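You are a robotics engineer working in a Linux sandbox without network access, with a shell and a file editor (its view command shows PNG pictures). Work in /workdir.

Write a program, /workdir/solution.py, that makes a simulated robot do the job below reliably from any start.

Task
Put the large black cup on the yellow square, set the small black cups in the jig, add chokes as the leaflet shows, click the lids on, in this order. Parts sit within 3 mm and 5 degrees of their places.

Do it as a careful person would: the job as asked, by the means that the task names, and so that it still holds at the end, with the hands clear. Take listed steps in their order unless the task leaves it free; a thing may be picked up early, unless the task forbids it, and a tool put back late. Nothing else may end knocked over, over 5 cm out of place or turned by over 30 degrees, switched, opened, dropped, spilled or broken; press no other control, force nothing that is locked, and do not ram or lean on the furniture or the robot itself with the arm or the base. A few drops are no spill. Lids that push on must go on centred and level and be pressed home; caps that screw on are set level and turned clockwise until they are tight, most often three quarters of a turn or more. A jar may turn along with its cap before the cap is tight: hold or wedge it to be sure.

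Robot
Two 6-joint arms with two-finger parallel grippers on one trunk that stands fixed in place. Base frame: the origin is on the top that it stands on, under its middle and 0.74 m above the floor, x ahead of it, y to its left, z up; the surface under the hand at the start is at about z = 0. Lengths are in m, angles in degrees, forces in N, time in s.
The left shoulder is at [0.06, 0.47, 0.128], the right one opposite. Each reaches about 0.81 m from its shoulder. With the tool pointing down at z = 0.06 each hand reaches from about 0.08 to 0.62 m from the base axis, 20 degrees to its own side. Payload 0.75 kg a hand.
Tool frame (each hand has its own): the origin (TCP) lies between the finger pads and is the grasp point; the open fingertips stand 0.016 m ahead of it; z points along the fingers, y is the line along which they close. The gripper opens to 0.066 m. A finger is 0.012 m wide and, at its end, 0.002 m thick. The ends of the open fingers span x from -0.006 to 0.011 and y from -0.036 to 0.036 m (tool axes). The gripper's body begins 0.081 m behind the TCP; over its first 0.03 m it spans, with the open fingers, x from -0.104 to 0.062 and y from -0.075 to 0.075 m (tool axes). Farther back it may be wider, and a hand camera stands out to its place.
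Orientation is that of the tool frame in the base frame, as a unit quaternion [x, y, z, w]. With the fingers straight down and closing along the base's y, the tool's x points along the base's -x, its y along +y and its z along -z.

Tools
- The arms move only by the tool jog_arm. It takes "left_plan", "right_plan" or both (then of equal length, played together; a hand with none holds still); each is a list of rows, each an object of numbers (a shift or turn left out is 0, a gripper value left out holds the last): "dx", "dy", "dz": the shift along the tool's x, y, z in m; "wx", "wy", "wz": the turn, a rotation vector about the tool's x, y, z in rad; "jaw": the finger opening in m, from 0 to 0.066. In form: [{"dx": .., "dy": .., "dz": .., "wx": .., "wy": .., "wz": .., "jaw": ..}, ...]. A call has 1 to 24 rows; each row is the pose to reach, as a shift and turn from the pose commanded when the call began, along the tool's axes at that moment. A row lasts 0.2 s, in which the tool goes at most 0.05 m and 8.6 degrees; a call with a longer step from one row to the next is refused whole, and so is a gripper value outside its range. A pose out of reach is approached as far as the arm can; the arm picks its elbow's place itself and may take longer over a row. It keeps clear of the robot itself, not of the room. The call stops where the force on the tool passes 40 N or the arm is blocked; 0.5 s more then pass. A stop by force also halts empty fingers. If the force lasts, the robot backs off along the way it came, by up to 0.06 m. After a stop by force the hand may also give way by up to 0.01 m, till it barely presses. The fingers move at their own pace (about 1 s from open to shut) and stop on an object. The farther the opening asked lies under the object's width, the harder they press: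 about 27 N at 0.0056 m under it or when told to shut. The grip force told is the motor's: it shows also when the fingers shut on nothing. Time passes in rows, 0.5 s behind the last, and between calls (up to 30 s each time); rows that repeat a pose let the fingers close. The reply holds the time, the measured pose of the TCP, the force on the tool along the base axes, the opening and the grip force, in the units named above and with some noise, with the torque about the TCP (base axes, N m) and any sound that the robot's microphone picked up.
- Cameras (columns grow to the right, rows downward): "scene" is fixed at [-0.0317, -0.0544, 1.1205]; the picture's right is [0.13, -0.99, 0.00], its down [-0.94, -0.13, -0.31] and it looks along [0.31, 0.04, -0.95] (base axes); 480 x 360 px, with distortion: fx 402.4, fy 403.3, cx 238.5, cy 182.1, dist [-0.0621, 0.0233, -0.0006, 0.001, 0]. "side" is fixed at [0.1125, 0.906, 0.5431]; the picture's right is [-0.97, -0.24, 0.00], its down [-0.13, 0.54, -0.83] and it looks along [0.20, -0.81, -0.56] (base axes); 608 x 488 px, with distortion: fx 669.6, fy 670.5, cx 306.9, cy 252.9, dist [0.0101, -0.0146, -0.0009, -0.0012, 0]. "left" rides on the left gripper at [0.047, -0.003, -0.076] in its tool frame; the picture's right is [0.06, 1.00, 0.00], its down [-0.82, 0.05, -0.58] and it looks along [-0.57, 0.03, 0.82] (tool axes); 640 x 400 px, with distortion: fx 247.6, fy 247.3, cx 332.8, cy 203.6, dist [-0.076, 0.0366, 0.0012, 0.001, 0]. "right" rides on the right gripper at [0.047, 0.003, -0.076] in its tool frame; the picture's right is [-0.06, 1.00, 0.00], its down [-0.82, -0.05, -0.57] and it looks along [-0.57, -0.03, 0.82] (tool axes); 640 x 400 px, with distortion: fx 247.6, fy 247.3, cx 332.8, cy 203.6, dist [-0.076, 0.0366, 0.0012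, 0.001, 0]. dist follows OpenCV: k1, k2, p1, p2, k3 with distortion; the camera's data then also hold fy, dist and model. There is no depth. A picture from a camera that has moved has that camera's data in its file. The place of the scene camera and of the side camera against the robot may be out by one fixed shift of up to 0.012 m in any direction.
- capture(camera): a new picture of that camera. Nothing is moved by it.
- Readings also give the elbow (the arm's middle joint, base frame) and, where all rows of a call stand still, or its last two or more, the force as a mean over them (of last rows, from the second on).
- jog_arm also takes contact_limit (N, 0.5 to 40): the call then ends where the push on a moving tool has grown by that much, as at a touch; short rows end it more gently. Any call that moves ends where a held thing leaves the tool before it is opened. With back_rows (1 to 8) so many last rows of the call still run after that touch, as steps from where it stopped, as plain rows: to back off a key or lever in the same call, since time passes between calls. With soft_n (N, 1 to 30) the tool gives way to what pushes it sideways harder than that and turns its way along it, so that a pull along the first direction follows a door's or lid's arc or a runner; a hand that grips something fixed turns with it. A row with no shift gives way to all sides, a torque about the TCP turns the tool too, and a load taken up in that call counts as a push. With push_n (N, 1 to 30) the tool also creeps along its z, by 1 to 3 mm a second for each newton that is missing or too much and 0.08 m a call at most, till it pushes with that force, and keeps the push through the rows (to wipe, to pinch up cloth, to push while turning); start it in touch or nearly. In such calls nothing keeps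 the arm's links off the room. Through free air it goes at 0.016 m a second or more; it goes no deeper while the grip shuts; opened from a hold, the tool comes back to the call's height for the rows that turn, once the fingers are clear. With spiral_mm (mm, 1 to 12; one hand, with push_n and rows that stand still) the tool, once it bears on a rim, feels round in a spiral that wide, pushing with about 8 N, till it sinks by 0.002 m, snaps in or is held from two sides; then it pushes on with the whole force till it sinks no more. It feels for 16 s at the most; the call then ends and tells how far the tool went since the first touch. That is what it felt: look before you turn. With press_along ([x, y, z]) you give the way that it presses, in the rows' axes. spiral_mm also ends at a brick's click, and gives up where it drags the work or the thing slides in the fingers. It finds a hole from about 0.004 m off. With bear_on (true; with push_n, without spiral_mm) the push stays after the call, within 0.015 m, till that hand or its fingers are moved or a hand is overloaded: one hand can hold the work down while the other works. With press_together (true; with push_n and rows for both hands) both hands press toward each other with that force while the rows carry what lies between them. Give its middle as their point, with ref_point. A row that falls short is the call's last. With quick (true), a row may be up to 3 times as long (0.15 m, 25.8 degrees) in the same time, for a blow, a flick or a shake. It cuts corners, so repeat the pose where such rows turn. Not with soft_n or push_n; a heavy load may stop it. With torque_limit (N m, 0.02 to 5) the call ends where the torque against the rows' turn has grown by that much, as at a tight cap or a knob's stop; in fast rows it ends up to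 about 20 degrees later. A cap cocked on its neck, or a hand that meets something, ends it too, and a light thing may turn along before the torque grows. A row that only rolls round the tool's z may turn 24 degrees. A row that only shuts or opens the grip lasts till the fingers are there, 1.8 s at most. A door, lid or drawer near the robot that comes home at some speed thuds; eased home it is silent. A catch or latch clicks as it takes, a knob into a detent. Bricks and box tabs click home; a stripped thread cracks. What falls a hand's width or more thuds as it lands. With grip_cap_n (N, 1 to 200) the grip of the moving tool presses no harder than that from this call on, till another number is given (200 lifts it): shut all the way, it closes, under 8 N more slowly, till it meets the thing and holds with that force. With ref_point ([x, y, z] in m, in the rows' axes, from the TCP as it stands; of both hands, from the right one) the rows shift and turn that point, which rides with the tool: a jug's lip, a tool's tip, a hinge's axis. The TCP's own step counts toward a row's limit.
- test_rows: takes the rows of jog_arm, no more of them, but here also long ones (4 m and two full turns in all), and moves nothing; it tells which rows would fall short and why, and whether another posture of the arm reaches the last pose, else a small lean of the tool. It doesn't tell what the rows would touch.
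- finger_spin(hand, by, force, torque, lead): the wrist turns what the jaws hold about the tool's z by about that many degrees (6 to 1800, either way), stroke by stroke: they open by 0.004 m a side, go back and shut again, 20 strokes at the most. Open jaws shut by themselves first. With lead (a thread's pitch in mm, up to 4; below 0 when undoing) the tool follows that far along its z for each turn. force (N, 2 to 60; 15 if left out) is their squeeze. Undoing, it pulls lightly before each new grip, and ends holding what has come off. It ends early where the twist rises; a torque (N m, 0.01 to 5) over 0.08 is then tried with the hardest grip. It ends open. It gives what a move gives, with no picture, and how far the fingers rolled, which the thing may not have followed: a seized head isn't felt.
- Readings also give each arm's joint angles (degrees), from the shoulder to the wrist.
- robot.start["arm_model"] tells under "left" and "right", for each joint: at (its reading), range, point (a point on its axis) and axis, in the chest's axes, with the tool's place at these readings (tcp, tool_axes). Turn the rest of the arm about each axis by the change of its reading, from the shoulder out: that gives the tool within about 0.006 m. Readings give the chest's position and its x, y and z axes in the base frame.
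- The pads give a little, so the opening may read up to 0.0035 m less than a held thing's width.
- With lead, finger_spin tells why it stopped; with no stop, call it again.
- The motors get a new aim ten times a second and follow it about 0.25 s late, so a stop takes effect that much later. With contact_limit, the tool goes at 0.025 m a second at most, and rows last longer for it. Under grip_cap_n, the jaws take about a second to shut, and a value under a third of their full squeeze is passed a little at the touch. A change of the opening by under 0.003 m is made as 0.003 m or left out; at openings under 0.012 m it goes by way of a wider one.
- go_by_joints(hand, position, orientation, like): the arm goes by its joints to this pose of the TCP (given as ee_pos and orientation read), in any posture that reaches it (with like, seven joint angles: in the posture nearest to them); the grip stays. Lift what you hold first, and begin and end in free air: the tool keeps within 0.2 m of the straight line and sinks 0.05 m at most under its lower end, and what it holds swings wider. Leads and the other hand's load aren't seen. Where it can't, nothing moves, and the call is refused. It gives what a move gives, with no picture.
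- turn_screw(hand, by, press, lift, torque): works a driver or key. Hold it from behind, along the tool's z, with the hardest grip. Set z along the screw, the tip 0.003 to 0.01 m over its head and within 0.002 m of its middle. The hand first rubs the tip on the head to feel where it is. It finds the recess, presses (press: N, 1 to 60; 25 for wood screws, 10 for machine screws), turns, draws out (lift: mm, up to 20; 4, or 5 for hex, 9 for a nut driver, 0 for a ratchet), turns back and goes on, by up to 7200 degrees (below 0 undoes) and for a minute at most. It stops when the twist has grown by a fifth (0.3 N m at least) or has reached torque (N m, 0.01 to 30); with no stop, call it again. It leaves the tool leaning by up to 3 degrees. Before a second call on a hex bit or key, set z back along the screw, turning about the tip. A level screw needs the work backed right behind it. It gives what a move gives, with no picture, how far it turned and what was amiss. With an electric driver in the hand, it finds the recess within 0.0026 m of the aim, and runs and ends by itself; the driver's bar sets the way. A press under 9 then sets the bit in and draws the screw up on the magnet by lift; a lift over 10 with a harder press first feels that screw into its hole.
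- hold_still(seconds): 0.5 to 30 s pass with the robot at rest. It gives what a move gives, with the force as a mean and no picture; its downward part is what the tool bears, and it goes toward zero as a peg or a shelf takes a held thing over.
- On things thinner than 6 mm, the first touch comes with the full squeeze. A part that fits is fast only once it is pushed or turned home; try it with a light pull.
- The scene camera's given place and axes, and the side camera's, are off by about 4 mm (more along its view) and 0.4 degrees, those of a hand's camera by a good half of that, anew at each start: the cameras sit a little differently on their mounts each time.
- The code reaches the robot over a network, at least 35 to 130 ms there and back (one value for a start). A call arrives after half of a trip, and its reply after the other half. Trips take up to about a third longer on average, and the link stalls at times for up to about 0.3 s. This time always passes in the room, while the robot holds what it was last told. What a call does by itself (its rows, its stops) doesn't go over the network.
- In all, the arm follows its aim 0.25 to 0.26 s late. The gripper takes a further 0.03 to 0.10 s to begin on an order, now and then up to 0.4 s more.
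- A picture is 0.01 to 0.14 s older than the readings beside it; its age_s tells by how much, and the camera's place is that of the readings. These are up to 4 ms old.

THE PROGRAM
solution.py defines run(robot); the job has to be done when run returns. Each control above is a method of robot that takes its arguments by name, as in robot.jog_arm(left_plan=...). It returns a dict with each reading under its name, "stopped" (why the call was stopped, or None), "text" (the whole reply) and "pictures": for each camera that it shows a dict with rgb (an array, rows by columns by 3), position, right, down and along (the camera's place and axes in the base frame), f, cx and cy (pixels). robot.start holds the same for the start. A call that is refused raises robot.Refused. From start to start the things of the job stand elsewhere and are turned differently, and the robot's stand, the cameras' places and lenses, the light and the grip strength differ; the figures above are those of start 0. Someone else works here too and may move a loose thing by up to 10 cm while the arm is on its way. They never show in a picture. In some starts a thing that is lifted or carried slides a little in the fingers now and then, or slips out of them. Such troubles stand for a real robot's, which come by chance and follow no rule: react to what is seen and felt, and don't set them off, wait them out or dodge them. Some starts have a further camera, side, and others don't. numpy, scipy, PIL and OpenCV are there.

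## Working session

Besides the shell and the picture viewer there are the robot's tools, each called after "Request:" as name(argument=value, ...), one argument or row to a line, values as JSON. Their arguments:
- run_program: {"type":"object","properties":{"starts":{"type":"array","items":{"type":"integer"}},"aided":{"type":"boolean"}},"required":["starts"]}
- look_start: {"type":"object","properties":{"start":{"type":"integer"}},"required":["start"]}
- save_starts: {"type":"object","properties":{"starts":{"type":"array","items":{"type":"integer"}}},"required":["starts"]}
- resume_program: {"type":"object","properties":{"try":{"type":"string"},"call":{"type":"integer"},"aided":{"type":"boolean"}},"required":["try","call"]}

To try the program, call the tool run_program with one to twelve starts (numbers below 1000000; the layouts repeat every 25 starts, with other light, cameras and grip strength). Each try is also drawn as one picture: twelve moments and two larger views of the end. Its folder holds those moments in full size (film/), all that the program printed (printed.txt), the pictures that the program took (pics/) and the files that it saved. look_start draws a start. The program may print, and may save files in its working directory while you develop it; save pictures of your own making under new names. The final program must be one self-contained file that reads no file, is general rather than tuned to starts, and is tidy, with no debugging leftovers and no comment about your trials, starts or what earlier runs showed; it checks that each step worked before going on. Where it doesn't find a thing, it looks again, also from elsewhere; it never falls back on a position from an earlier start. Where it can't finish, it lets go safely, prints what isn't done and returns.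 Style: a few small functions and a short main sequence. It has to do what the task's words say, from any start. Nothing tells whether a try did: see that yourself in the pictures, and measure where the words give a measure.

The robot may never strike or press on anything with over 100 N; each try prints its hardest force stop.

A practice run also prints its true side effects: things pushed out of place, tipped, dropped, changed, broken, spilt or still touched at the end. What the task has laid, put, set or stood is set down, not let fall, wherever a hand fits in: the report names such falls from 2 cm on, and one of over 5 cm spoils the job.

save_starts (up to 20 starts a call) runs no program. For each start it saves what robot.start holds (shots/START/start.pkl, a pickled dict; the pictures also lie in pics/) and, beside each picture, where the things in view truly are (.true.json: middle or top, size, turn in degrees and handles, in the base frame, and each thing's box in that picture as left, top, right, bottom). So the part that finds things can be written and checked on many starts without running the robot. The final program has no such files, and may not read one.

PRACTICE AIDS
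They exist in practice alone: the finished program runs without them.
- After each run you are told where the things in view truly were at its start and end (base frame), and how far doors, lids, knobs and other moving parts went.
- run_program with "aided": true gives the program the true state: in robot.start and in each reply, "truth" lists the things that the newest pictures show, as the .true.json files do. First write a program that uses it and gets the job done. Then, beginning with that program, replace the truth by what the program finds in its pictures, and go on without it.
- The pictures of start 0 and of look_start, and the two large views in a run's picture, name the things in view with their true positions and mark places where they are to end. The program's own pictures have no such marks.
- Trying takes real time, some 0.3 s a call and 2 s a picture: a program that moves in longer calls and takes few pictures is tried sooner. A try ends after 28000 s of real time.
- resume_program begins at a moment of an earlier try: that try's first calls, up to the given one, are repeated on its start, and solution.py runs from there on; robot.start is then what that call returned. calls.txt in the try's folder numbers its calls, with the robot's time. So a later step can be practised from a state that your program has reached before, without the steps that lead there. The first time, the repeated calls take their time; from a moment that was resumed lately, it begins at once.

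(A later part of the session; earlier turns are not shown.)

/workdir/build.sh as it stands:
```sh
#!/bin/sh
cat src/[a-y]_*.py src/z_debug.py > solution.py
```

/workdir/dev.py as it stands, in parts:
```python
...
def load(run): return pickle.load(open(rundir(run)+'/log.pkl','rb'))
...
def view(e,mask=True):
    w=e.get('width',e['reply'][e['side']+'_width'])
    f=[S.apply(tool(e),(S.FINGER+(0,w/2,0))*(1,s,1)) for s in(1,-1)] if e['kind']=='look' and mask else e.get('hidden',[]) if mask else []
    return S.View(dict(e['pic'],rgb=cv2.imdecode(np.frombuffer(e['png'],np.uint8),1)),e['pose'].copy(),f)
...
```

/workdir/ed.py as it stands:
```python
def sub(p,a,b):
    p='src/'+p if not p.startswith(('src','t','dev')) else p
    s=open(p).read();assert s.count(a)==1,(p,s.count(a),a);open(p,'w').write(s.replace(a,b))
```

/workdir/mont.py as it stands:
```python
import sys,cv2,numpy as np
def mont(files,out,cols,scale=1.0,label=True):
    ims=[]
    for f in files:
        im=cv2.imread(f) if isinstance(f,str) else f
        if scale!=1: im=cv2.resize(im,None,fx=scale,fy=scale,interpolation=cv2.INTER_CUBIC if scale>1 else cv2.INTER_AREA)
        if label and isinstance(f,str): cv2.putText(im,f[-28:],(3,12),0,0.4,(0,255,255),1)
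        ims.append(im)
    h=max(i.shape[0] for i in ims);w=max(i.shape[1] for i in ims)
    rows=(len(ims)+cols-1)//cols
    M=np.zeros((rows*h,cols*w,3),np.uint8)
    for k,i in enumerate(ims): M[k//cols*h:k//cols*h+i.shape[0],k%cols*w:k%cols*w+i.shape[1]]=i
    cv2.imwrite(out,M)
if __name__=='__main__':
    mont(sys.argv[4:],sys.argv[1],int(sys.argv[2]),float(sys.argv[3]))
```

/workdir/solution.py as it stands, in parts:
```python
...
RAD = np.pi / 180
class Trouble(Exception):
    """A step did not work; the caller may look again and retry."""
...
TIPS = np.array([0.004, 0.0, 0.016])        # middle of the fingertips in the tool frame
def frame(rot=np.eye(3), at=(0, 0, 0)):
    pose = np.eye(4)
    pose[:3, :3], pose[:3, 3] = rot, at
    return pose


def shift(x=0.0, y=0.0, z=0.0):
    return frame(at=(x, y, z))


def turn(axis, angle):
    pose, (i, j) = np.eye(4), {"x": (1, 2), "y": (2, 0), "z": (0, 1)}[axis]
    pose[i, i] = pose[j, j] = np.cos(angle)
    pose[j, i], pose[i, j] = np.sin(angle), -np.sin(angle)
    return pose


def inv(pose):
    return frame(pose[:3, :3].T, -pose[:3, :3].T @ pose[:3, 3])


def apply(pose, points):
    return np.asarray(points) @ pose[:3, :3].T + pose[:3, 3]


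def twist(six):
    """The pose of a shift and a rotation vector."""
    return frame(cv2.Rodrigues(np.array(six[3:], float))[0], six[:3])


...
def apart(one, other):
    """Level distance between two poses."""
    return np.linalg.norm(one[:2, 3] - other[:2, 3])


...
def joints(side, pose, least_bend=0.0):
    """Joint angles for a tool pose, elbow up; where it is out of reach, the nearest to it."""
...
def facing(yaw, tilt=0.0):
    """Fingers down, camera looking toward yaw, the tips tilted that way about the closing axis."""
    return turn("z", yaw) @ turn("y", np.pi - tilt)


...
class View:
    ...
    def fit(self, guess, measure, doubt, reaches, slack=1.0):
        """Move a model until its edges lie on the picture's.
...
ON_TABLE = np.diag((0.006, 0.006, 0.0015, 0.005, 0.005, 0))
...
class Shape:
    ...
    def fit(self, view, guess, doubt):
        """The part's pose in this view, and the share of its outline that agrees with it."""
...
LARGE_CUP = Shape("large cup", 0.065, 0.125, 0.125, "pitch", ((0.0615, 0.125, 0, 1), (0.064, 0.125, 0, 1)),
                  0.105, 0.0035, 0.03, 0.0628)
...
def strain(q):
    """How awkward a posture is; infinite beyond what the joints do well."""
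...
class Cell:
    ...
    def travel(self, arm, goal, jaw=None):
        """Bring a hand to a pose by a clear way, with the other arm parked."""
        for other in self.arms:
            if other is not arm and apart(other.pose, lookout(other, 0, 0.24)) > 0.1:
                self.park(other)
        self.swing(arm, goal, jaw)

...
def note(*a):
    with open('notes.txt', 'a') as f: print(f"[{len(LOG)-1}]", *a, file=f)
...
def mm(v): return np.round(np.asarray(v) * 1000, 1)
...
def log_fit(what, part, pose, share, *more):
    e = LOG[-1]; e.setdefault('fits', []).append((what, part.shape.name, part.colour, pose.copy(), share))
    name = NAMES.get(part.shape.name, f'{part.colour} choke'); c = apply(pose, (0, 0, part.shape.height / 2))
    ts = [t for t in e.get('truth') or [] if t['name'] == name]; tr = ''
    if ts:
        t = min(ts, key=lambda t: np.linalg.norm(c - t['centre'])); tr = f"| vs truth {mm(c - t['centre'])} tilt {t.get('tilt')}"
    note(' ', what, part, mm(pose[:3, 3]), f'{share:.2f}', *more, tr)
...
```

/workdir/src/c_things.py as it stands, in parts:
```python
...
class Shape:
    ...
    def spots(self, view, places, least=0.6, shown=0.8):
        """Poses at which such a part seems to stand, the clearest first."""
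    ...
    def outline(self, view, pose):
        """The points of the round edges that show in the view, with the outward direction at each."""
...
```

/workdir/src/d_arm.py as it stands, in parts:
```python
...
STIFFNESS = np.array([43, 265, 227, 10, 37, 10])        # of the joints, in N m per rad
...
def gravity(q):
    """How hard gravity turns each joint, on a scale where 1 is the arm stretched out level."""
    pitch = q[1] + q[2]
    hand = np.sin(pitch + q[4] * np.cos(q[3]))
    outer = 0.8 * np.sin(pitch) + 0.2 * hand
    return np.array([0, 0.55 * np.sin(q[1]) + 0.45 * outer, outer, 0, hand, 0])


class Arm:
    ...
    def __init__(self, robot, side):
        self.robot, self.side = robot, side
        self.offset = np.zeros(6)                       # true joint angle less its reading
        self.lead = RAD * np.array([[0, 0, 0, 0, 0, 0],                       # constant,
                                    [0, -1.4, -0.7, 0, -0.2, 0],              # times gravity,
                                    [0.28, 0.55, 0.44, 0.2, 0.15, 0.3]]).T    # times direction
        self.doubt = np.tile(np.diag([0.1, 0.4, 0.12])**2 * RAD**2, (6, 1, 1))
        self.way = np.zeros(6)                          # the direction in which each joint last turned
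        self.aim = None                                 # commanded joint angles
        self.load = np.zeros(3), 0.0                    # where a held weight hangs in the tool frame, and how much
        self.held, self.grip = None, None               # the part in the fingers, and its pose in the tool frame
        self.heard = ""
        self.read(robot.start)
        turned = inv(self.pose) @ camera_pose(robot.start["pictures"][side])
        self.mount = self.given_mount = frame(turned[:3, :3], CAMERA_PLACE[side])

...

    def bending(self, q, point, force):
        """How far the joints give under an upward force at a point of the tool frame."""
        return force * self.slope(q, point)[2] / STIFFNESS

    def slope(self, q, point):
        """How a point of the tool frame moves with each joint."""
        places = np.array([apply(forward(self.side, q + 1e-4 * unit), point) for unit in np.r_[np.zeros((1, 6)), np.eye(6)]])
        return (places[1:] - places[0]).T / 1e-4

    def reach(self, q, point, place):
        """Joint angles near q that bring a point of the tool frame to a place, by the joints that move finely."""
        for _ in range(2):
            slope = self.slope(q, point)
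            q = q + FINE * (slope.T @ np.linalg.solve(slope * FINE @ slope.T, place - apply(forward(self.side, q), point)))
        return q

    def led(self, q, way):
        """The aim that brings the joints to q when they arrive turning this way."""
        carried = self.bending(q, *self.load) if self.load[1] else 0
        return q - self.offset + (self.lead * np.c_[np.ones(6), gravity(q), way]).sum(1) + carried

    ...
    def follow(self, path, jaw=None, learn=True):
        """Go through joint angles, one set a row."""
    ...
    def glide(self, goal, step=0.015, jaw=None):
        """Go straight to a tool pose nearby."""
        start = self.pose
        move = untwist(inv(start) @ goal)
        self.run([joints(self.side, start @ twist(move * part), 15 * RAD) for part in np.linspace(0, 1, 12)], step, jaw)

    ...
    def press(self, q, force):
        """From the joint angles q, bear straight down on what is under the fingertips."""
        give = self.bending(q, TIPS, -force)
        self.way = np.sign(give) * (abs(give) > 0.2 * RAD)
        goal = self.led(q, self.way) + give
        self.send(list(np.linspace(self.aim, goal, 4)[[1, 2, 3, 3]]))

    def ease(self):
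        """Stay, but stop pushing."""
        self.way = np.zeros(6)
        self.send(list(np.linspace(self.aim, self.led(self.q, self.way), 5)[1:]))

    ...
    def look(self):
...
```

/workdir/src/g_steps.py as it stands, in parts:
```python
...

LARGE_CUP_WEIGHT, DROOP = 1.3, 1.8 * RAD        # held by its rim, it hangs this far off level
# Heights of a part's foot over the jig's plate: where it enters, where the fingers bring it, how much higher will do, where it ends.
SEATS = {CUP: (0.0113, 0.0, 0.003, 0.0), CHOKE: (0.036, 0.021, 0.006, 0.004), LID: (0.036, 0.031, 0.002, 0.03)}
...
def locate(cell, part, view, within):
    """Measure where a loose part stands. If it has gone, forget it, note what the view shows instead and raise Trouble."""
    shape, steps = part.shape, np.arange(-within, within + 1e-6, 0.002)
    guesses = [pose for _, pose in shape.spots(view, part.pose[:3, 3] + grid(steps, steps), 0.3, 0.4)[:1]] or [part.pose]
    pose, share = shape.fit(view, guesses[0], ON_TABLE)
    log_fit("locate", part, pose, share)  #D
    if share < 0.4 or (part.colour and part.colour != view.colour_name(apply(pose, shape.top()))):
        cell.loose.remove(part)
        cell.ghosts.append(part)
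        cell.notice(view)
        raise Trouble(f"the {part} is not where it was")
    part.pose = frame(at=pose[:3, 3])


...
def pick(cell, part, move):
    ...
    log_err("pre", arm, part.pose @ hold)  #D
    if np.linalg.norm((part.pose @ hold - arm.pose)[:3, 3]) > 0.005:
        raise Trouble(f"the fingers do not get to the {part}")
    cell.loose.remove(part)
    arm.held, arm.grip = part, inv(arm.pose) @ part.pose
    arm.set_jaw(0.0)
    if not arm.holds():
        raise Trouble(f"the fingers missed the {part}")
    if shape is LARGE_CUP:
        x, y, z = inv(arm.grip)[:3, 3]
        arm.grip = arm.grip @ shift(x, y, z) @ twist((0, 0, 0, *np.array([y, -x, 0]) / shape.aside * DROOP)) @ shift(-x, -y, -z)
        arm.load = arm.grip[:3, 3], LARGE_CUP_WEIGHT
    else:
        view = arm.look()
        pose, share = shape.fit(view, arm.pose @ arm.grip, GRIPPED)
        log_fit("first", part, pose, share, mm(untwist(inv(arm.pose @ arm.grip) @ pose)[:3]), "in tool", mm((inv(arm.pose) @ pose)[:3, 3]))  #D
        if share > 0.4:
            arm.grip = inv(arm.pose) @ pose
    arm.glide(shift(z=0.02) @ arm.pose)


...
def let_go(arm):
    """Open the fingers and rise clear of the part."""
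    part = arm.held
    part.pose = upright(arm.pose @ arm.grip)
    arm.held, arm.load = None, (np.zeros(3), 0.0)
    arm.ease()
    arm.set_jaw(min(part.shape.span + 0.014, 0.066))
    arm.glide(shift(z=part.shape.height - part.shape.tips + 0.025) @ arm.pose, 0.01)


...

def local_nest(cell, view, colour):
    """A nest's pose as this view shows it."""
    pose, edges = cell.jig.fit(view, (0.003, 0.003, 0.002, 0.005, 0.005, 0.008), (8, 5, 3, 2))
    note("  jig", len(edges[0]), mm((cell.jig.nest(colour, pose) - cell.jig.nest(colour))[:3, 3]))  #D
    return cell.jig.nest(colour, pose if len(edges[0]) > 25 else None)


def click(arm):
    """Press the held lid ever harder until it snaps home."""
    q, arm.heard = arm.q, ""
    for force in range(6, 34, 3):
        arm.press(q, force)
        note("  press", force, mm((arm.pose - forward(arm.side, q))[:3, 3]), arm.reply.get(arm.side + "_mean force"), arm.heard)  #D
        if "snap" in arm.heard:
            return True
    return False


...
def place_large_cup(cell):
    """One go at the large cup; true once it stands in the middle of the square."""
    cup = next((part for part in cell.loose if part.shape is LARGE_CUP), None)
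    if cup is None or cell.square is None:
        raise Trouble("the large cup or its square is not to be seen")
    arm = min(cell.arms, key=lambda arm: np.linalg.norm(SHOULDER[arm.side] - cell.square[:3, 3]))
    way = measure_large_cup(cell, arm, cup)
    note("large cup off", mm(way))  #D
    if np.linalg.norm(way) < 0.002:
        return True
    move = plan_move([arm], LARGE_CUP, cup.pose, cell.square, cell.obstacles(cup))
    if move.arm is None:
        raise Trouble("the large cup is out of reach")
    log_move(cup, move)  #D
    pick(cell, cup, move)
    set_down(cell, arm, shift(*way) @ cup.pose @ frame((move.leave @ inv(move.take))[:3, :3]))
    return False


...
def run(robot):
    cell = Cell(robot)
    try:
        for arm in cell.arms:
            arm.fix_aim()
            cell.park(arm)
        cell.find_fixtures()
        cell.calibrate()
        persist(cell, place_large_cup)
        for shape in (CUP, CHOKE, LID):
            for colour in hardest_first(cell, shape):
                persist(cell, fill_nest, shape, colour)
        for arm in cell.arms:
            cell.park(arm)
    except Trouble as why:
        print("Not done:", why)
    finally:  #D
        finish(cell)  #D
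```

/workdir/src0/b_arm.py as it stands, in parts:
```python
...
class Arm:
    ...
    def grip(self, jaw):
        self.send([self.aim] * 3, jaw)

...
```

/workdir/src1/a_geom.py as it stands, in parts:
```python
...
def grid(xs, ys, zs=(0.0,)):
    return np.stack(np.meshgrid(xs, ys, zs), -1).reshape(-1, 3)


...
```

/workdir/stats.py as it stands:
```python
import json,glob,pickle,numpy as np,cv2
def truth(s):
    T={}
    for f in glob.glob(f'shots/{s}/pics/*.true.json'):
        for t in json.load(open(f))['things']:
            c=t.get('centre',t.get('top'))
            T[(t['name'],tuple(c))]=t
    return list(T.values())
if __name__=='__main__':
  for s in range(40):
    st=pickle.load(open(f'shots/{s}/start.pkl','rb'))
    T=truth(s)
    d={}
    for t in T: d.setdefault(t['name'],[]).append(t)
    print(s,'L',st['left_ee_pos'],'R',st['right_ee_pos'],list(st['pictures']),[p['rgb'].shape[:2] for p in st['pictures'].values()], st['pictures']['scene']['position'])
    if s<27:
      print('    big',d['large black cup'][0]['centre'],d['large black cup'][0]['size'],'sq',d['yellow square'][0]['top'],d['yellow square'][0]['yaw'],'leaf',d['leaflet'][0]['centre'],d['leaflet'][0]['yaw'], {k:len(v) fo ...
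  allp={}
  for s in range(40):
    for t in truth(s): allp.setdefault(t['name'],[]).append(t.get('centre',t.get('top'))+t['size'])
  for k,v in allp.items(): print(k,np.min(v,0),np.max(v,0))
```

View /workdir/v/a.png

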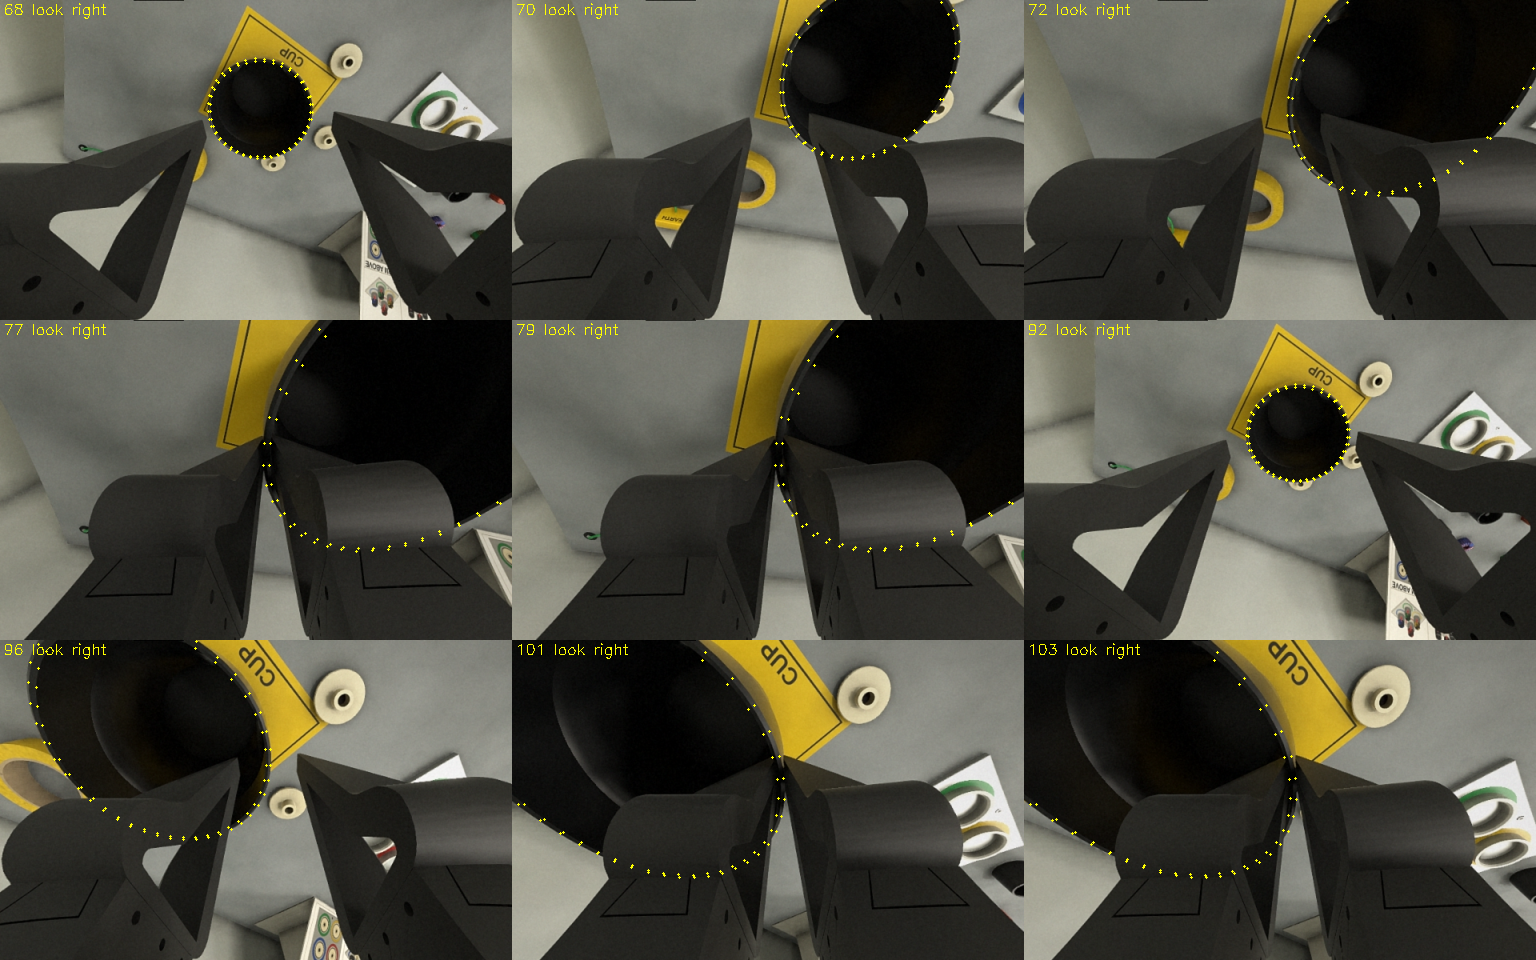

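```bash
cd /workdir; rm -rf src2; cp -r src src2; cat ed.py; python - <<'EOF'
from ed import sub
sub('g_steps.py','''LARGE_CUP_WEIGHT, DROOP = 1.3, 1.8 * RAD        # held by its rim, it hangs this far off level
''','')
sub('g_steps.py','''    if shape is LARGE_CUP:
        x, y, z = inv(arm.grip)[:3, 3]
        arm.grip = arm.grip @ shift(x, y, z) @ twist((0, 0, 0, *np.array([y, -x, 0]) / shape.aside * DROOP)) @ shift(-x, -y, -z)
        arm.load = arm.grip[:3, 3], LARGE_CUP_WEIGHT
    else:
''','''    if shape is not LARGE_CUP:
''')
sub('g_steps.py','''    arm.held, arm.load = None, (np.zeros(3), 0.0)
    arm.ease()''','''    arm.held = None
    arm.ease()''')
sub('g_steps.py','''            arm.held, arm.load = None, (np.zeros(3), 0.0)
''','''            arm.held = None
''')
sub('d_arm.py','''        self.load = np.zeros(3), 0.0                    # where a held weight hangs in the tool frame, and how much
''','')
sub('d_arm.py','''        carried = self.bending(q, *self.load) if self.load[1] else 0
        return q - self.offset + (self.lead * np.c_[np.ones(6), gravity(q), way]).sum(1) + carried''','''        return q - self.offset + (self.lead * np.c_[np.ones(6), gravity(q), way]).sum(1)''')
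sub('d_arm.py','''    def bending(self, q, point, force):
        """How far the joints give under an upward force at a point of the tool frame."""
        return force * self.slope(q, point)[2] / STIFFNESS

''','')
sub('d_arm.py','''give = self.bending(q, TIPS, -force)''','''give = -force * self.slope(q, TIPS)[2] / STIFFNESS''')
sub('g_steps.py','''for force in range(6, 34, 3):''','''for force in range(9, 43, 3):''')
sub('g_steps.py','''def local_nest(''','''def nudge(cell, arm, cup, way):
    """Push the large cup a short way along the table with the shut fingers, watching how far it has come."""
    def pusher(angle):
        return cup.pose @ turn("z", angle) @ shift(-LARGE_CUP.radius - 0.016, 0, 0.102) @ facing(np.pi) @ shift(z=-TIPS[2])
    wanted = np.arctan2(way[1], way[0])
    angle = min(wanted + np.arange(-30, 31, 10) * RAD, key=lambda angle: strain(joints(arm.side, pusher(angle))) + 20 * abs(angle - wanted))
    heading, measured = np.array([np.cos(angle), np.sin(angle), 0]), cup.pose
    cell.travel(arm, shift(z=0.06) @ pusher(angle), 0.0)
    locate(cell, cup, arm.look(), 0.03)
    if apart(cup.pose, measured) > 0.006:
        raise Trouble("the large cup has been moved")
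    arm.glide(pusher(angle))
    start = pose = LARGE_CUP.fit(arm.look(), cup.pose, ON_TABLE)[0]
    for _ in range(12):
        left = (np.r_[way, 0] - (pose - start)[:3, 3]) @ heading
        note("  push", mm(left), mm((pose - start)[:3, 3]), mm(apply(inv(pose), apply(arm.pose, TIPS))))  #D
        if left < 0.0004 or apart(pose, cup.pose) > np.linalg.norm(way) + 0.006:
            break
        arm.follow([arm.reach(arm.q, TIPS, apply(arm.pose, TIPS) + np.clip(left, 0.0008, 0.005) * heading)], learn=False)
        pose, share = LARGE_CUP.fit(arm.look(), pose, ON_TABLE * (1, 1, 0, 0, 0, 0))
        log_fit("pushed", cup, pose, share)  #D
    cup.pose = shift(*(pose - start)[:2, 3]) @ cup.pose
    arm.glide(shift(*-0.008 * heading) @ arm.pose)
    arm.glide(shift(z=0.05) @ arm.pose)


def local_nest(''')
sub('g_steps.py','''    if np.linalg.norm(way) < 0.002:
        return True
''','''    if np.linalg.norm(way) < 0.0012:
        return True
    if np.linalg.norm(way) < 0.025:
        nudge(cell, arm, cup, way)
        return False
''')
EOF
./build.sh; sed -i 's/^        for shape in (CUP, CHOKE, LID):/        for shape in ():/' solution.py; python -c "import solution"; grep -n "for shape in ()" solution.py
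```

```text
def sub(p,a,b):
    p='src/'+p if not p.startswith(('src','t','dev')) else p
    s=open(p).read();assert s.count(a)==1,(p,s.count(a),a);open(p,'w').write(s.replace(a,b))
1228:        for shape in ():
```

Request:
run_program(
  starts=[3,7],
  aided=true,
)

```text
start 3: the program ran to its end; ended at 472 s after 222 calls; force stops 0; side effects: none; picture: runs/017_start3/film.png
truly, at the start (base frame, m): large black cup middle [0.636, -0.009, 0.063], turned 175.0 degrees; yellow square top [0.396, -0.23, 0.0], turned -90.0 degrees; small black cup middle [0.444, 0.241, 0.018], turned 34.0 degrees; red choke middle [0.287, 0.417, 0.011], turned -163.0 degrees; small black cup middle [0.225, 0.273, 0.018], turned -61.0 degrees; blue choke middle [0.443, 0.376, 0.011], turned 173.0 degrees; small black cup middle [0.341, 0.28, 0.018], turned -100.0 degrees; yellow choke middle [0.156, 0.614, 0.011], turned -121.0 degrees; small black cup middle [0.059, 0.199, 0.018], turned -136.0 degrees; green choke middle [0.406, 0.561, 0.011], turned 109.0 degrees; cream lid middle [0.508, -0.145, 0.012], turned -144.0 degrees; cream lid middle [0.403, -0.084, 0.012], turned -136.0 degrees; cream lid middle [0.28, -0.152, 0.012], turned 125.0 degrees; cream lid middle [0.148, -0.196, 0.012], turned 130.0 degrees; leaflet middle [0.61, 0.365, 0.133], turned -89.0 degrees; masking tape middle [0.606, -0.32, 0.013], turned -90.0 degrees
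truly, at the end (base frame, m): large black cup middle [0.411, -0.25, 0.063], turned 84.0 degrees; yellow square top [0.396, -0.23, 0.0], turned -90.0 degrees; small black cup middle [0.444, 0.241, 0.018], turned 34.0 degrees; red choke middle [0.287, 0.417, 0.011], turned -163.0 degrees; small black cup middle [0.225, 0.273, 0.018], turned -61.0 degrees; blue choke middle [0.443, 0.376, 0.011], turned 173.0 degrees; small black cup middle [0.341, 0.28, 0.018], turned -100.0 degrees; yellow choke middle [0.156, 0.614, 0.011], turned -121.0 degrees; small black cup middle [0.059, 0.199, 0.018], turned -136.0 degrees; green choke middle [0.406, 0.561, 0.011], turned 109.0 degrees; cream lid middle [0.508, -0.145, 0.012], turned -144.0 degrees; cream lid middle [0.403, -0.084, 0.012], turned -136.0 degrees; cream lid middle [0.28, -0.152, 0.012], turned 125.0 degrees; cream lid middle [0.148, -0.196, 0.012], turned 130.0 degrees; masking tape middle [0.606, -0.32, 0.013], turned -90.0 degrees; leaflet middle [0.61, 0.365, 0.133], turned -89.0 degrees
Not done: the large cup is not where it was

start 7: the program ran to its end; ended at 414 s after 231 calls; force stops 0; side effects: none; picture: runs/017_start7/film.png
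truly, at the start (base frame, m): large black cup middle [0.519, -0.081, 0.063], turned 61.0 degrees; yellow square top [0.396, -0.28, 0.0], turned -90.0 degrees; small black cup middle [0.216, 0.328, 0.018], turned -30.0 degrees; red choke middle [0.314, 0.253, 0.011], turned -86.0 degrees; small black cup middle [0.42, 0.257, 0.018], turned 33.0 degrees; blue choke middle [0.115, 0.283, 0.011], turned 101.0 degrees; small black cup middle [0.305, 0.34, 0.018], turned -103.0 degrees; yellow choke middle [0.435, 0.399, 0.011], turned -19.0 degrees; small black cup middle [0.213, -0.12, 0.018], turned -76.0 degrees; green choke middle [0.429, 0.079, 0.011], turned 63.0 degrees; cream lid middle [0.126, 0.03, 0.012], turned -93.0 degrees; cream lid middle [0.167, -0.304, 0.012], turned -10.0 degrees; cream lid middle [0.265, -0.337, 0.012], turned -179.0 degrees; cream lid middle [0.317, -0.123, 0.012], turned 149.0 degrees; masking tape middle [0.606, -0.37, 0.013], turned -90.0 degrees; leaflet middle [0.606, 0.335, 0.133], turned -96.0 degrees
truly, at the end (base frame, m): large black cup middle [0.395, -0.28, 0.063], turned 7.0 degrees; yellow square top [0.396, -0.28, 0.0], turned -90.0 degrees; small black cup middle [0.216, 0.328, 0.018], turned -30.0 degrees; red choke middle [0.314, 0.253, 0.011], turned -86.0 degrees; small black cup middle [0.42, 0.257, 0.018], turned 33.0 degrees; blue choke middle [0.115, 0.283, 0.011], turned 101.0 degrees; small black cup middle [0.305, 0.34, 0.018], turned -103.0 degrees; yellow choke middle [0.435, 0.399, 0.011], turned -19.0 degrees; small black cup middle [0.213, -0.12, 0.018], turned -76.0 degrees; green choke middle [0.429, 0.079, 0.011], turned 63.0 degrees; cream lid middle [0.126, 0.03, 0.012], turned -93.0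 degrees; cream lid middle [0.167, -0.304, 0.012], turned -10.0 degrees; cream lid middle [0.265, -0.337, 0.012], turned -179.0 degrees; cream lid middle [0.317, -0.123, 0.012], turned 149.0 degrees; leaflet middle [0.606, 0.335, 0.133], turned -96.0 degrees; masking tape middle [0.606, -0.37, 0.013], turned -90.0 degrees
Not done: the large cup is not where it was
```

```bash
cd /workdir; for s in 3 7; do sed -n '/large cup off/,$p' runs/017_start$s/notes.txt | grep -v step | sed -E 's/ +/ /g' | cut -c1-150 | head -24; echo; done
```

```text
[40] large cup off [-243.2 -222.3]
[40] MOVE large cup right cost 12.0 tilt 55 [ 40. 64. 30. 20. 32. -25.] [ 54. 46. 64. -51. 92. 117.]
[42] locate large cup [639. -7.8 2.1] 0.62 | vs truth [2.8 1.2 1.6] tilt 0
[44] locate large cup [638.4 -8.9 3. ] 0.66 | vs truth [2.4 0.1 2.5] tilt 0
[46] pre [-1.3 0.4 -0.8]
[51] grip large cup [ 393.1 -228.8 33.1] 0.29 kept 0.21 [4. 5.5 0.3] [ 2.4 -1.8] | vs truth [-5.4 12.8 2.6] tilt 5
[51] line up [-2.1 2.5 30.1]
[53] grip large cup [ 392.2 -229.9 13.3] 0.29 kept 0.08 [0.6 0.6 0.4] [-0.1 0. ] | vs truth [-4.9 13. 2.8] tilt 5
[53] line up [-3. 1.3 10.3]
[68] square 66 [ 397.4 -229.5 3.3]
[68] locate large cup [ 411.3 -248.5 3.4] 0.51 | vs truth [0.3 1.5 2.9] tilt 0
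[68] large cup off [-14. 19.]
[71] locate large cup [ 404.5 -264. 2.8] 0.11 | vs truth [ -6.5 -14. 2.3] tilt 0
[71] TROUBLE the large cup is not where it was
[73] noticed large cup 1.0 0.97 [ 416. -246.6]
[76] square 67 [ 397.8 -230. 3.2]
[76] locate large cup [ 412. -248.8 2.9] 0.50 | vs truth [0.9 1.1 2.4] tilt 0
[76] large cup off [-14.2 18.8]
[79] locate large cup [ 405. -257.3 3.2] 0.12 | vs truth [-6. -7.3 2.7] tilt 0
[79] TROUBLE the large cup is not where it was
[108] rejected large cup 0.77 0.33 [ 53.8 -218.5]
[119] rejected large cup 0.73 0.19 [ 351.2 -150. ]
[138] TROUBLE the large cup or its square is not to be seen
[139] noticed large cup 1.0 0.98 [ 416. -246.7]

[41] large cup off [-125.2 -198.5]
[41] MOVE large cup right cost 1.4 tilt 10 [ 40. 50. 41. 9. 84. -60.] [38. 12. 99. 1. 59. -7.]
[43] locate large cup [525.4 -81.4 1.8] 0.62 | vs truth [ 6.4 -0.3 1.3] tilt 0
[45] locate large cup [525.9 -81.5 1.1] 0.59 | vs truth [ 6.8 -0.5 0.6] tilt 0
[47] pre [-0.3 0.1 1.4]
[51] grip large cup [ 398.9 -279.3 31.6] 0.21 kept 0.08 [-0.1 0.4 -0.1] [-0. -0.] | vs truth [ 6. -2.3 4.1] tilt 3
[51] line up [-1.8 0.7 30.5]
[53] grip large cup [ 399. -280.8 11.7] 0.29 kept 0.12 [ 0.4 -2. 1.5] [-0.6 -0.1] | vs truth [ 6.2 -1.5 4.2] tilt 3
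[53] line up [-1.8 -0.7 10.6]
[65] square 73 [ 399.2 -280.6 3.1]
[65] locate large cup [ 396.1 -276.4 1.7] 0.52 | vs truth [ 3.1 -0.5 1.2] tilt 0
[65] large cup off [ 3.2 -4.2]
[68] locate large cup [ 408.1 -263.7 1.7] 0.09 | vs truth [15.1 12.3 1.2] tilt 0
[68] TROUBLE the large cup is not where it was
[74] noticed large cup 1.0 1.0 [ 402.3 -274.3]
[77] square 73 [ 399. -280.5 3. ]
[77] locate large cup [ 396. -276.2 1.4] 0.53 | vs truth [ 2.9 -0.3 0.9] tilt 0
[77] large cup off [ 3.1 -4.3]
[80] locate large cup [ 418.1 -259.1 2.3] 0.13 | vs truth [25.1 16.9 1.8] tilt 0
[80] TROUBLE the large cup is not where it was
[87] rejected large cup 0.51 0.06 [ 357.9 -172.3]
[110] rejected large cup 0.74 0.2 [ 58.7 -236.8]
[116] rejected large cup 0.87 0.3 [ 35.1 246. ]
[140] TROUBLE the large cup or its square is not to be seen
```

```bash
cd /workdir; python dev.py runs/017_start7 2 1 65 68 77 80; cp v/a.png v/b.png;  python dev.py runs/017_start3 2 1 68 71; python -c "
import cv2,numpy as np
cv2.imwrite('v/a.png',np.vstack([cv2.imread('v/b.png'),cv2.imread('v/a.png')]))"
```

```text
(no output)
```

View /workdir/v/a.png

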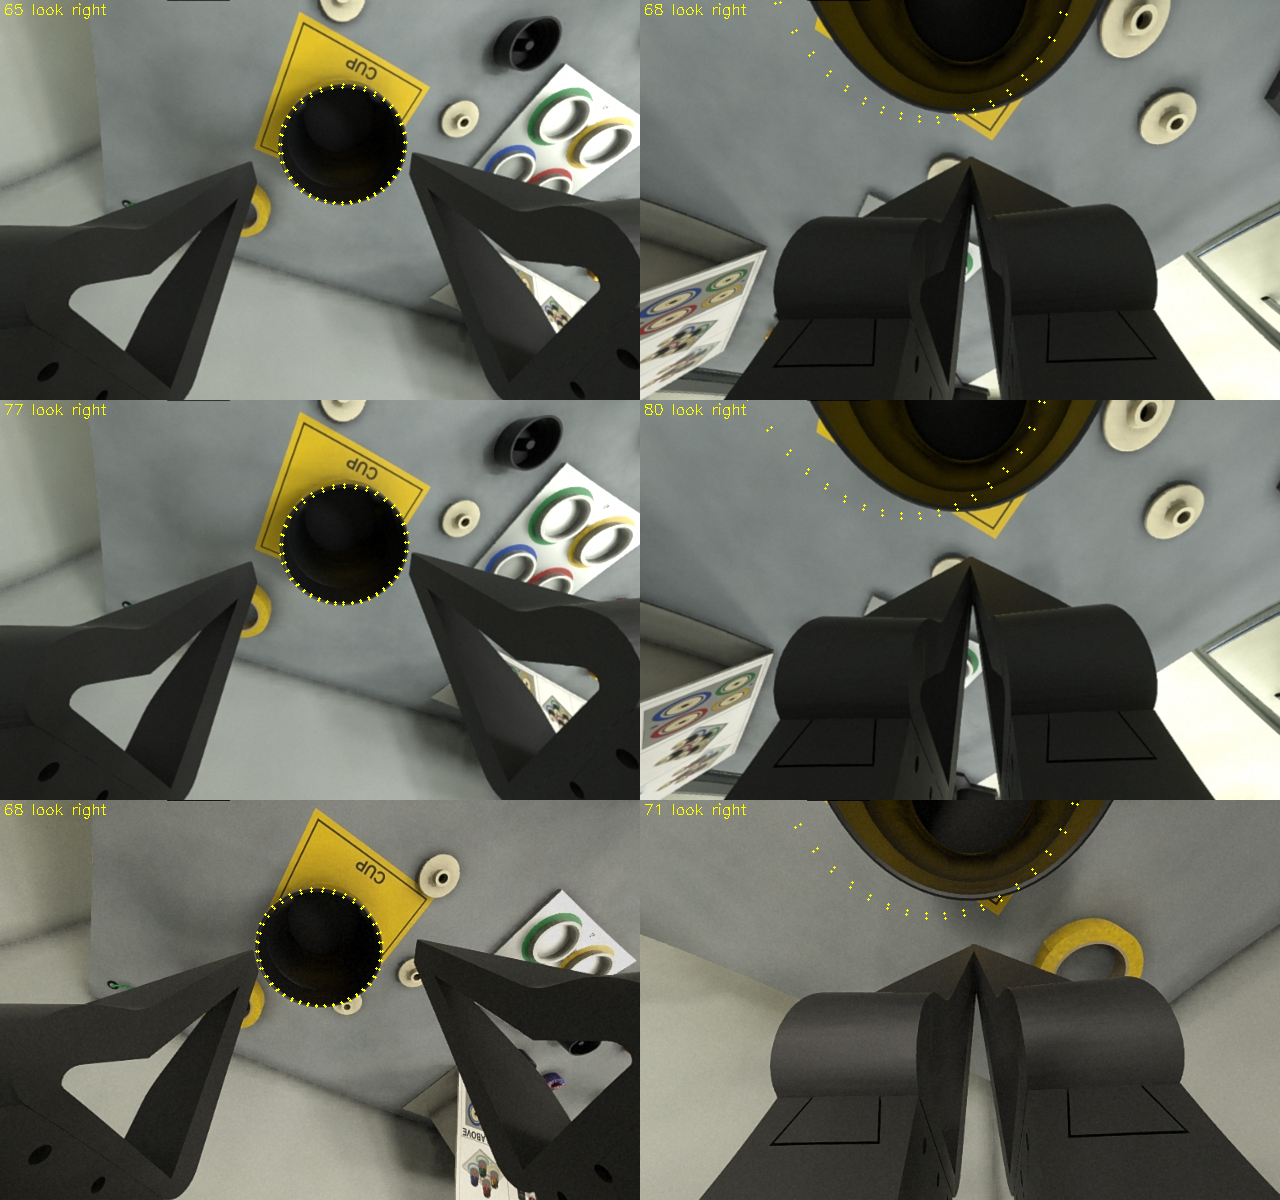

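```bash
cd /workdir; python - <<'EOF'
from ed import sub
sub('g_steps.py','''    guesses = [pose for _, pose in shape.spots(view, part.pose[:3, 3] + grid(steps, steps), 0.3, 0.4)[:1]] or [part.pose]
    pose, share = shape.fit(view, guesses[0], ON_TABLE)
''','''    guesses = [part.pose] + [pose for _, pose in shape.spots(view, part.pose[:3, 3] + grid(steps, steps), 0.3, 0.4)[:1]]
    pose, share = max((shape.fit(view, guess, ON_TABLE) for guess in guesses), key=lambda fit: fit[1])
''')
EOF
./build.sh; cat > t23.py <<'EOF'
from dev import *
for run,i,j in (('runs/017_start7',65,68),('runs/017_start7',77,80),('runs/017_start3',68,71)):
    L=load(run);g=L[i]['fits'][0][3];g=S.frame(at=g[:3,3]);v=view(L[j])
    p,s=S.LARGE_CUP.fit(v,g,S.ON_TABLE);print(S.mm(g[:3,3]),S.mm(p[:3,3]),s,len(S.LARGE_CUP.outline(v,p)[0]))
EOF
python t23.py
```

```text
[ 396.1 -276.4    1.7] [ 398.4 -275.3    2.4] 0.5 54
[ 396.  -276.2    1.4] [ 398.6 -275.2    2.5] 0.4807692307692308 52
[ 411.3 -248.5    3.4] [ 413.8 -247.3    3.1] 0.875 48
```

```bash
cd /workdir; cat > t24.py <<'EOF'
from dev import *
import dataclasses,glob
A=S.LARGE_CUP;B=dataclasses.replace(A,rings=A.rings[1:]);C=dataclasses.replace(A,rings=((0.0635,0.125,0,1),))
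for run in sorted(glob.glob('runs/01[3-7]*')):
    try:L=load(run)
    except: continue
    n=0
    for i,e in enumerate(L):
        for f in e.get('fits',[]):
            if f[0]=='locate' and f[1]=='large cup' and n<7:
                t=[t for t in e.get('truth') or [] if t['name']=='large black cup']
                if not t: continue
                n+=1;v=view(e);g=S.frame(at=(*np.array(t[0]['centre'][:2])+(0.003,0.002),0.001))
                print(run[5:],i,'h%.2f'%v.pose[2,3],*[f"| {S.mm(p[:3,3]-(*t[0]['centre'][:2],0))} {s:.2f}" for p,s in (sh.fit(v,g,S.ON_TABLE) for sh in (A,B))])
EOF
python t24.py | sed -E 's/ +/ /g'
```

```text
013_start2 46 h0.35 | [-1.2 -2.2 -2.2] 0.61 | [ 1.4 -1.6 -2.9] 0.41
013_start2 48 h0.27 | [-0.2 -0.9 -2.2] 0.70 | [-0.2 -1.3 -1.7] 0.94
013_start2 50 h0.22 | [ 0. -1.8 -0.5] 0.58 | [-0.2 -2. -0.3] 0.71
013_start2 73 h0.36 | [-2.2 -1. -0.5] 0.50 | [-2.1 -1.3 -0.3] 0.73
013_start2 75 h0.28 | [-1.6 -1.7 -0.7] 0.81 | [-1.7 -1.9 -0.3] 0.94
013_start2 77 h0.23 | [-2.3 -1.7 0.5] 0.80 | [-1.5 -2. -1.2] 0.96
013_start2 100 h0.36 | [-2. -0.7 -0.8] 0.49 | [-2. -0.9 -0.7] 0.78
013_start3 40 h0.35 | [ 2.4 2.1 -0.6] 0.79 | [ 5.2 4.9 -3.6] 0.97
013_start3 42 h0.21 | [2.5 3.1 0.1] 0.64 | [ 2.6 3.2 -0.1] 0.96
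013_start3 44 h0.16 | [-0.2 0.3 0.9] 0.70 | [ 3.8 1.4 -0.2] 0.97
013_start3 65 h0.36 | [0.4 1.7 0.9] 0.50 | [0.5 1.2 1.1] 0.75
013_start3 67 h0.28 | [1.3 1.8 0.2] 0.82 | [1.1 1.4 0.7] 1.00
013_start3 69 h0.23 | [1.7 1.9 0.1] 0.89 | [1.5 1.6 0.4] 0.88
013_start3 93 h0.36 | [0.1 2.3 0.9] 0.52 | [0.3 2. 0.9] 0.69
013_start4 44 h0.35 | [-0.3 -0.4 -1.9] 0.56 | [-2.2 -1.2 -2.1] 0.59
013_start4 46 h0.26 | [ 0.6 -0.7 -2. ] 0.58 | [ 0.7 -0.7 -1.3] 0.91
013_start4 48 h0.21 | [ 1. -2. 0.2] 0.52 | [ 0.8 -1.9 0.1] 0.67
013_start4 73 h0.36 | [ 1.9 -0.9 -0.9] 0.51 | [ 2. -1.2 -0.7] 0.78
013_start6 36 h0.35 | [-4.1 0.4 -1.1] 0.60 | [-4.2 0.5 -1.7] 0.61
013_start6 38 h0.27 | [-4. 0.7 -1.2] 0.65 | [-4.3 0.4 -1. ] 0.85
013_start6 40 h0.23 | [-3.9 0.5 -1.7] 0.68 | [-4.5 0.3 -1.3] 0.91
013_start6 61 h0.36 | [-3.5 0.3 0.3] 0.50 | [-3.4 0.1 0.1] 0.69
013_start6 63 h0.27 | [-3. 0.6 -0.9] 0.63 | [-3.5 0.8 -0.5] 0.84
013_start6 65 h0.23 | [-3.3 0.6 -1.1] 0.65 | [-3.9 0.7 -0.7] 0.94
013_start6 85 h0.36 | [-4.6 0.3 0.5] 0.49 | [-4.4 0.1 0.5] 0.75
014_start3 40 h0.35 | [4.9 2.8 0.3] 0.77 | [ 5.5 3.4 -0.6] 0.89
014_start3 44 h0.35 | [4.7 2.6 0.6] 0.80 | [ 6.3 4. -1.2] 0.91
014_start3 46 h0.21 | [3.3 2.2 2.8] 0.60 | [7.1 3.2 0.9] 0.79
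014_start3 48 h0.16 | [2.6 0.5 3.4] 0.58 | [ 4.3 -0. 2.5] 0.97
014_start3 70 h0.36 | [0.7 2. 2.4] 0.53 | [0.9 1.7 2.4] 0.73
014_start3 72 h0.28 | [1.7 1.8 2.1] 0.84 | [1.5 1.5 2.5] 1.00
014_start3 74 h0.23 | [1.8 1.8 1.7] 0.87 | [1.6 1.4 2.1] 0.92
014_start4 44 h0.35 | [-0.5 -0.6 -0.1] 0.58 | [ 1.9 -0.2 -0.5] 0.47
014_start4 46 h0.26 | [-0. -1.1 0.3] 0.61 | [ 0.2 -1.1 1. ] 0.85
014_start4 48 h0.21 | [ 0.3 -1.1 -0. ] 0.60 | [ 0. -0.1 -1.7] 0.92
014_start4 71 h0.36 | [ 1.5 -1.4 1.5] 0.51 | [ 1.7 -1.5 1.1] 0.75
014_start6 36 h0.34 | [-3.8 -0.7 2. ] 0.62 | [-3.8 -0.8 1.7] 0.61
014_start6 38 h0.27 | [-3.4 -0.5 1.6] 0.72 | [-3.6 -0.6 1.8] 0.91
014_start6 40 h0.23 | [-3.2 -0.5 1.1] 0.69 | [-3.7 -0.6 1.5] 1.00
014_start6 62 h0.36 | [-4. -0.6 2.1] 0.46 | [-3.8 -0.8 2.1] 0.69
014_start6 64 h0.28 | [-3.4 -0.3 1. ] 0.63 | [-3.8 -0.2 1.2] 0.83
014_start6 66 h0.23 | [-3.1 -0.4 0.6] 0.69 | [-3.8 -0.1 1. ] 0.91
014_start6 88 h0.36 | [-3.8 -0.8 2.4] 0.51 | [-3.8 -0.9 2.5] 0.77
016_start3 40 h0.34 | [4.7 2.7 0.2] 0.79 | [ 5.7 3.4 -1.1] 0.86
016_start3 42 h0.21 | [2.6 2.4 3.4] 0.59 | [6.8 3.7 1.4] 0.77
016_start3 44 h0.16 | [2.7 2.1 3.5] 0.73 | [2.8 2.6 3.3] 0.77
016_start3 68 h0.36 | [1.1 1.2 2.7] 0.52 | [1.3 0.9 2.6] 0.75
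016_start3 70 h0.28 | [1.6 1.3 1.9] 0.79 | [1.3 0.9 2.4] 1.00
016_start3 72 h0.23 | [1.7 1.4 1.4] 0.93 | [ 2.6 1. -0.4] 0.92
016_start3 92 h0.36 | [-0.1 0.9 2.4] 0.49 | [0.2 0.8 1.9] 0.70
016_start4 44 h0.35 | [-0.5 1.3 0.1] 0.55 | [ 1.2 4.4 -3.9] 0.78
016_start4 46 h0.27 | [-0.3 1.3 0.8] 0.62 | [-0.2 1.1 1.5] 0.85
016_start4 48 h0.22 | [0. 1.1 0.1] 0.64 | [0.1 0.8 0.6] 0.75
016_start4 69 h0.36 | [1.1 1.4 1.4] 0.52 | [1.4 1.2 1.2] 0.78
016_start9 43 h0.35 | [ 3.5 -6. 1.3] 0.57 | [ 5.5 -2.4 -3.6] 0.86
016_start9 46 h0.28 | [ 4.3 -5.9 2. ] 0.59 | [ 3.7 -5.1 -1. ] 0.82
016_start9 48 h0.23 | [ 4.6 -5.3 1.3] 0.52 | [ 3.5 -4.7 -0.2] 0.69
016_start9 72 h0.36 | [ 0.9 -4.4 2.5] 0.51 | [ 1.1 -4.5 2.2] 0.77
016_start9 74 h0.28 | [ 1.1 -4.8 1.7] 0.84 | [ 0.8 -5.1 2.2] 1.00
016_start9 76 h0.23 | [ 1.3 -5.1 1.5] 0.80 | [ 2.1 -5.5 -0.3] 0.92
016_start9 96 h0.36 | [ 0.7 -4.6 2. ] 0.52 | [ 1. -4.9 2. ] 0.73
017_start3 40 h0.34 | [ 4.8 1.4 -0.3] 0.79 | [ 5.9 2.4 -1.5] 0.92
017_start3 42 h0.21 | [2.7 1. 2.2] 0.61 | [6. 1.9 0.7] 0.77
017_start3 44 h0.16 | [2.3 0. 3. ] 0.69 | [2.9 1. 2.6] 0.71
017_start3 68 h0.36 | [0.5 1.6 3.2] 0.52 | [0.6 1.3 3.3] 0.70
017_start3 71 h0.26 | [2.8 2.5 2.7] 0.88 | [3. 2.4 2.6] 1.00
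017_start3 76 h0.36 | [0.7 1.1 3.3] 0.49 | [1.1 1. 2.7] 0.76
017_start3 79 h0.26 | [2.7 2.5 2.7] 0.92 | [2.9 2.4 2.6] 1.00
017_start7 41 h0.35 | [ 5.4 -1.6 0.5] 0.52 | [ 7.5 0.6 -2.6] 0.58
017_start7 43 h0.27 | [ 6.4 -0.3 1.7] 0.59 | [ 6.6 -0.5 2. ] 0.78
017_start7 45 h0.23 | [ 6.7 -0.9 1.3] 0.64 | [ 6.3 0.6 -0.8] 0.79
017_start7 65 h0.36 | [ 3. -0.4 1.8] 0.52 | [ 3.1 -0.7 1.8] 0.81
017_start7 68 h0.26 | [5.3 0.9 2. ] 0.48 | [5.3 0.9 1.8] 0.96
017_start7 77 h0.36 | [ 2.9 -0.2 1.5] 0.53 | [ 3.1 -0.6 1.4] 0.76
017_start7 80 h0.26 | [5.5 1. 2. ] 0.48 | [5.6 1. 2.1] 0.96
```

```bash
cd /workdir; cat t22.py; grep -h rejected runs/01[3-7]*/notes.txt | sed -E 's/ +/ /g' | awk '{print}' | sort -k5 | cut -c1-70 | awk '{for(i=1;i<=NF;i++) if($i ~ /^0\.[0-9]+$/){a=$i; b=$(i+1); break}; if (b>=0.3) print}' | head -20
```

```text
from dev import *
from stats import truth
S.note=lambda *a:None
class R: pass
def kind(n): return 'choke' if 'choke' in n else {'large black cup':'large cup','small black cup':'small cup','cream lid':'lid'}.get(n)
res={};ims=[]
for s in range(40):
    r=R();r.start=st=pickle.load(open(f'shots/{s}/start.pkl','rb'));p=st['pictures']['scene'];T=truth(s)
    c=S.Cell(r);v=S.View(p,S.camera_pose(p),[b for a in c.arms for b in a.outlines()])
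    sq=[t for t in T if t['name']=='yellow square'][0]['top']
    c.jig=S.Jig(S.shift(.296,sq[1]+.33,.0085),{k:np.array([x,y,0])*.045 for k,(x,y) in {'red':(1,1),'blue':(1,-1),'yellow':(-1,1),'green':(-1,-1)}.items()})
    v0=S.View(p,S.camera_pose(p));c.jig.slide(v0,12);v.pose=v0.pose;c.leaflet=S.spot_leaflet(v0)[1]
    leaflet = cv2.convexHull(v.pixels(S.apply(c.leaflet, S.leaflet_face((-1, 0, 1), (0, 0.5, 1)))).astype(np.float32))
    for sh in SH.values():
        for sc,pose in sh.spots(v,S.TABLE,0.5):
            px=v.pixels(S.apply(pose,(0,0,sh.face)))
            if not(c.free(pose[None,:3,3],.45*sh.radius)[0] and cv2.pointPolygonTest(leaflet,px.tolist(),False)<0): continue
            q,share=sh.fit(v,pose,S.ON_TABLE)
            d=min([np.linalg.norm(q[:2,3]-t['centre'][:2]) for t in T if kind(t['name'])==sh.name]+[1])
            res.setdefault((sh.name,d<.02),[]).append((sc,share,d))
            if (d>=.02 and share>.35) or (d<.02 and share<.55): ims.append(draw(v,[(px,(0,0,255))],px,25,3,text=f"{s} {sh.name[:5]} {int(d<.02)} {share:.2f}"))
for k in sorted(res):
    a=np.array(res[k]);print(k,len(a),'score',np.percentile(a[:,0],[0,10,50,100]).round(2),'share',np.percentile(a[:,1],[0,10,50,90,100]).round(2),S.mm(np.percentile(a[:,2],[50,100])))
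if ims: mont(ims[:48],'v/a.png',12)
[568] rejected yellow choke 0.51 0.34 [ 600.5 -479.5]
[615] rejected yellow choke 0.51 0.34 [ 601.4 -479.7]
[624] rejected yellow choke 0.52 0.38 [ 601.5 -479.6]
[598] rejected yellow choke 0.53 0.38 [ 642.4 -529.2]
[576] rejected yellow choke 0.53 0.44 [ 643.2 -526.8]
[597] rejected yellow choke 0.53 0.47 [ 556.8 -500.3]
[600] rejected yellow choke 0.53 0.47 [ 557.3 -499.3]
[620] rejected yellow choke 0.53 0.48 [ 556.8 -501.1]
[586] rejected yellow choke 0.53 0.48 [ 558.6 -498.1]
[590] rejected yellow choke 0.54 0.45 [ 556.9 -500. ]
[564] rejected yellow choke 0.54 0.45 [ 557. -500.2]
[575] rejected yellow choke 0.54 0.47 [ 556.6 -500.3]
[609] rejected yellow choke 0.54 0.47 [ 556.8 -499.9]
[621] rejected yellow choke 0.55 0.3 [147. 177.4]
[583] rejected yellow choke 0.55 0.34 [ 592.8 -481.6]
[639] rejected yellow choke 0.55 0.36 [ 597.5 -480.2]
[562] rejected yellow choke 0.55 0.39 [ 573.4 -497.9]
[620] rejected yellow choke 0.55 0.41 [ 579.3 -473.3]
[572] rejected yellow choke 0.55 0.41 [ 586.7 -469.9]
[578] rejected yellow choke 0.55 0.41 [ 588. -482.7]
```

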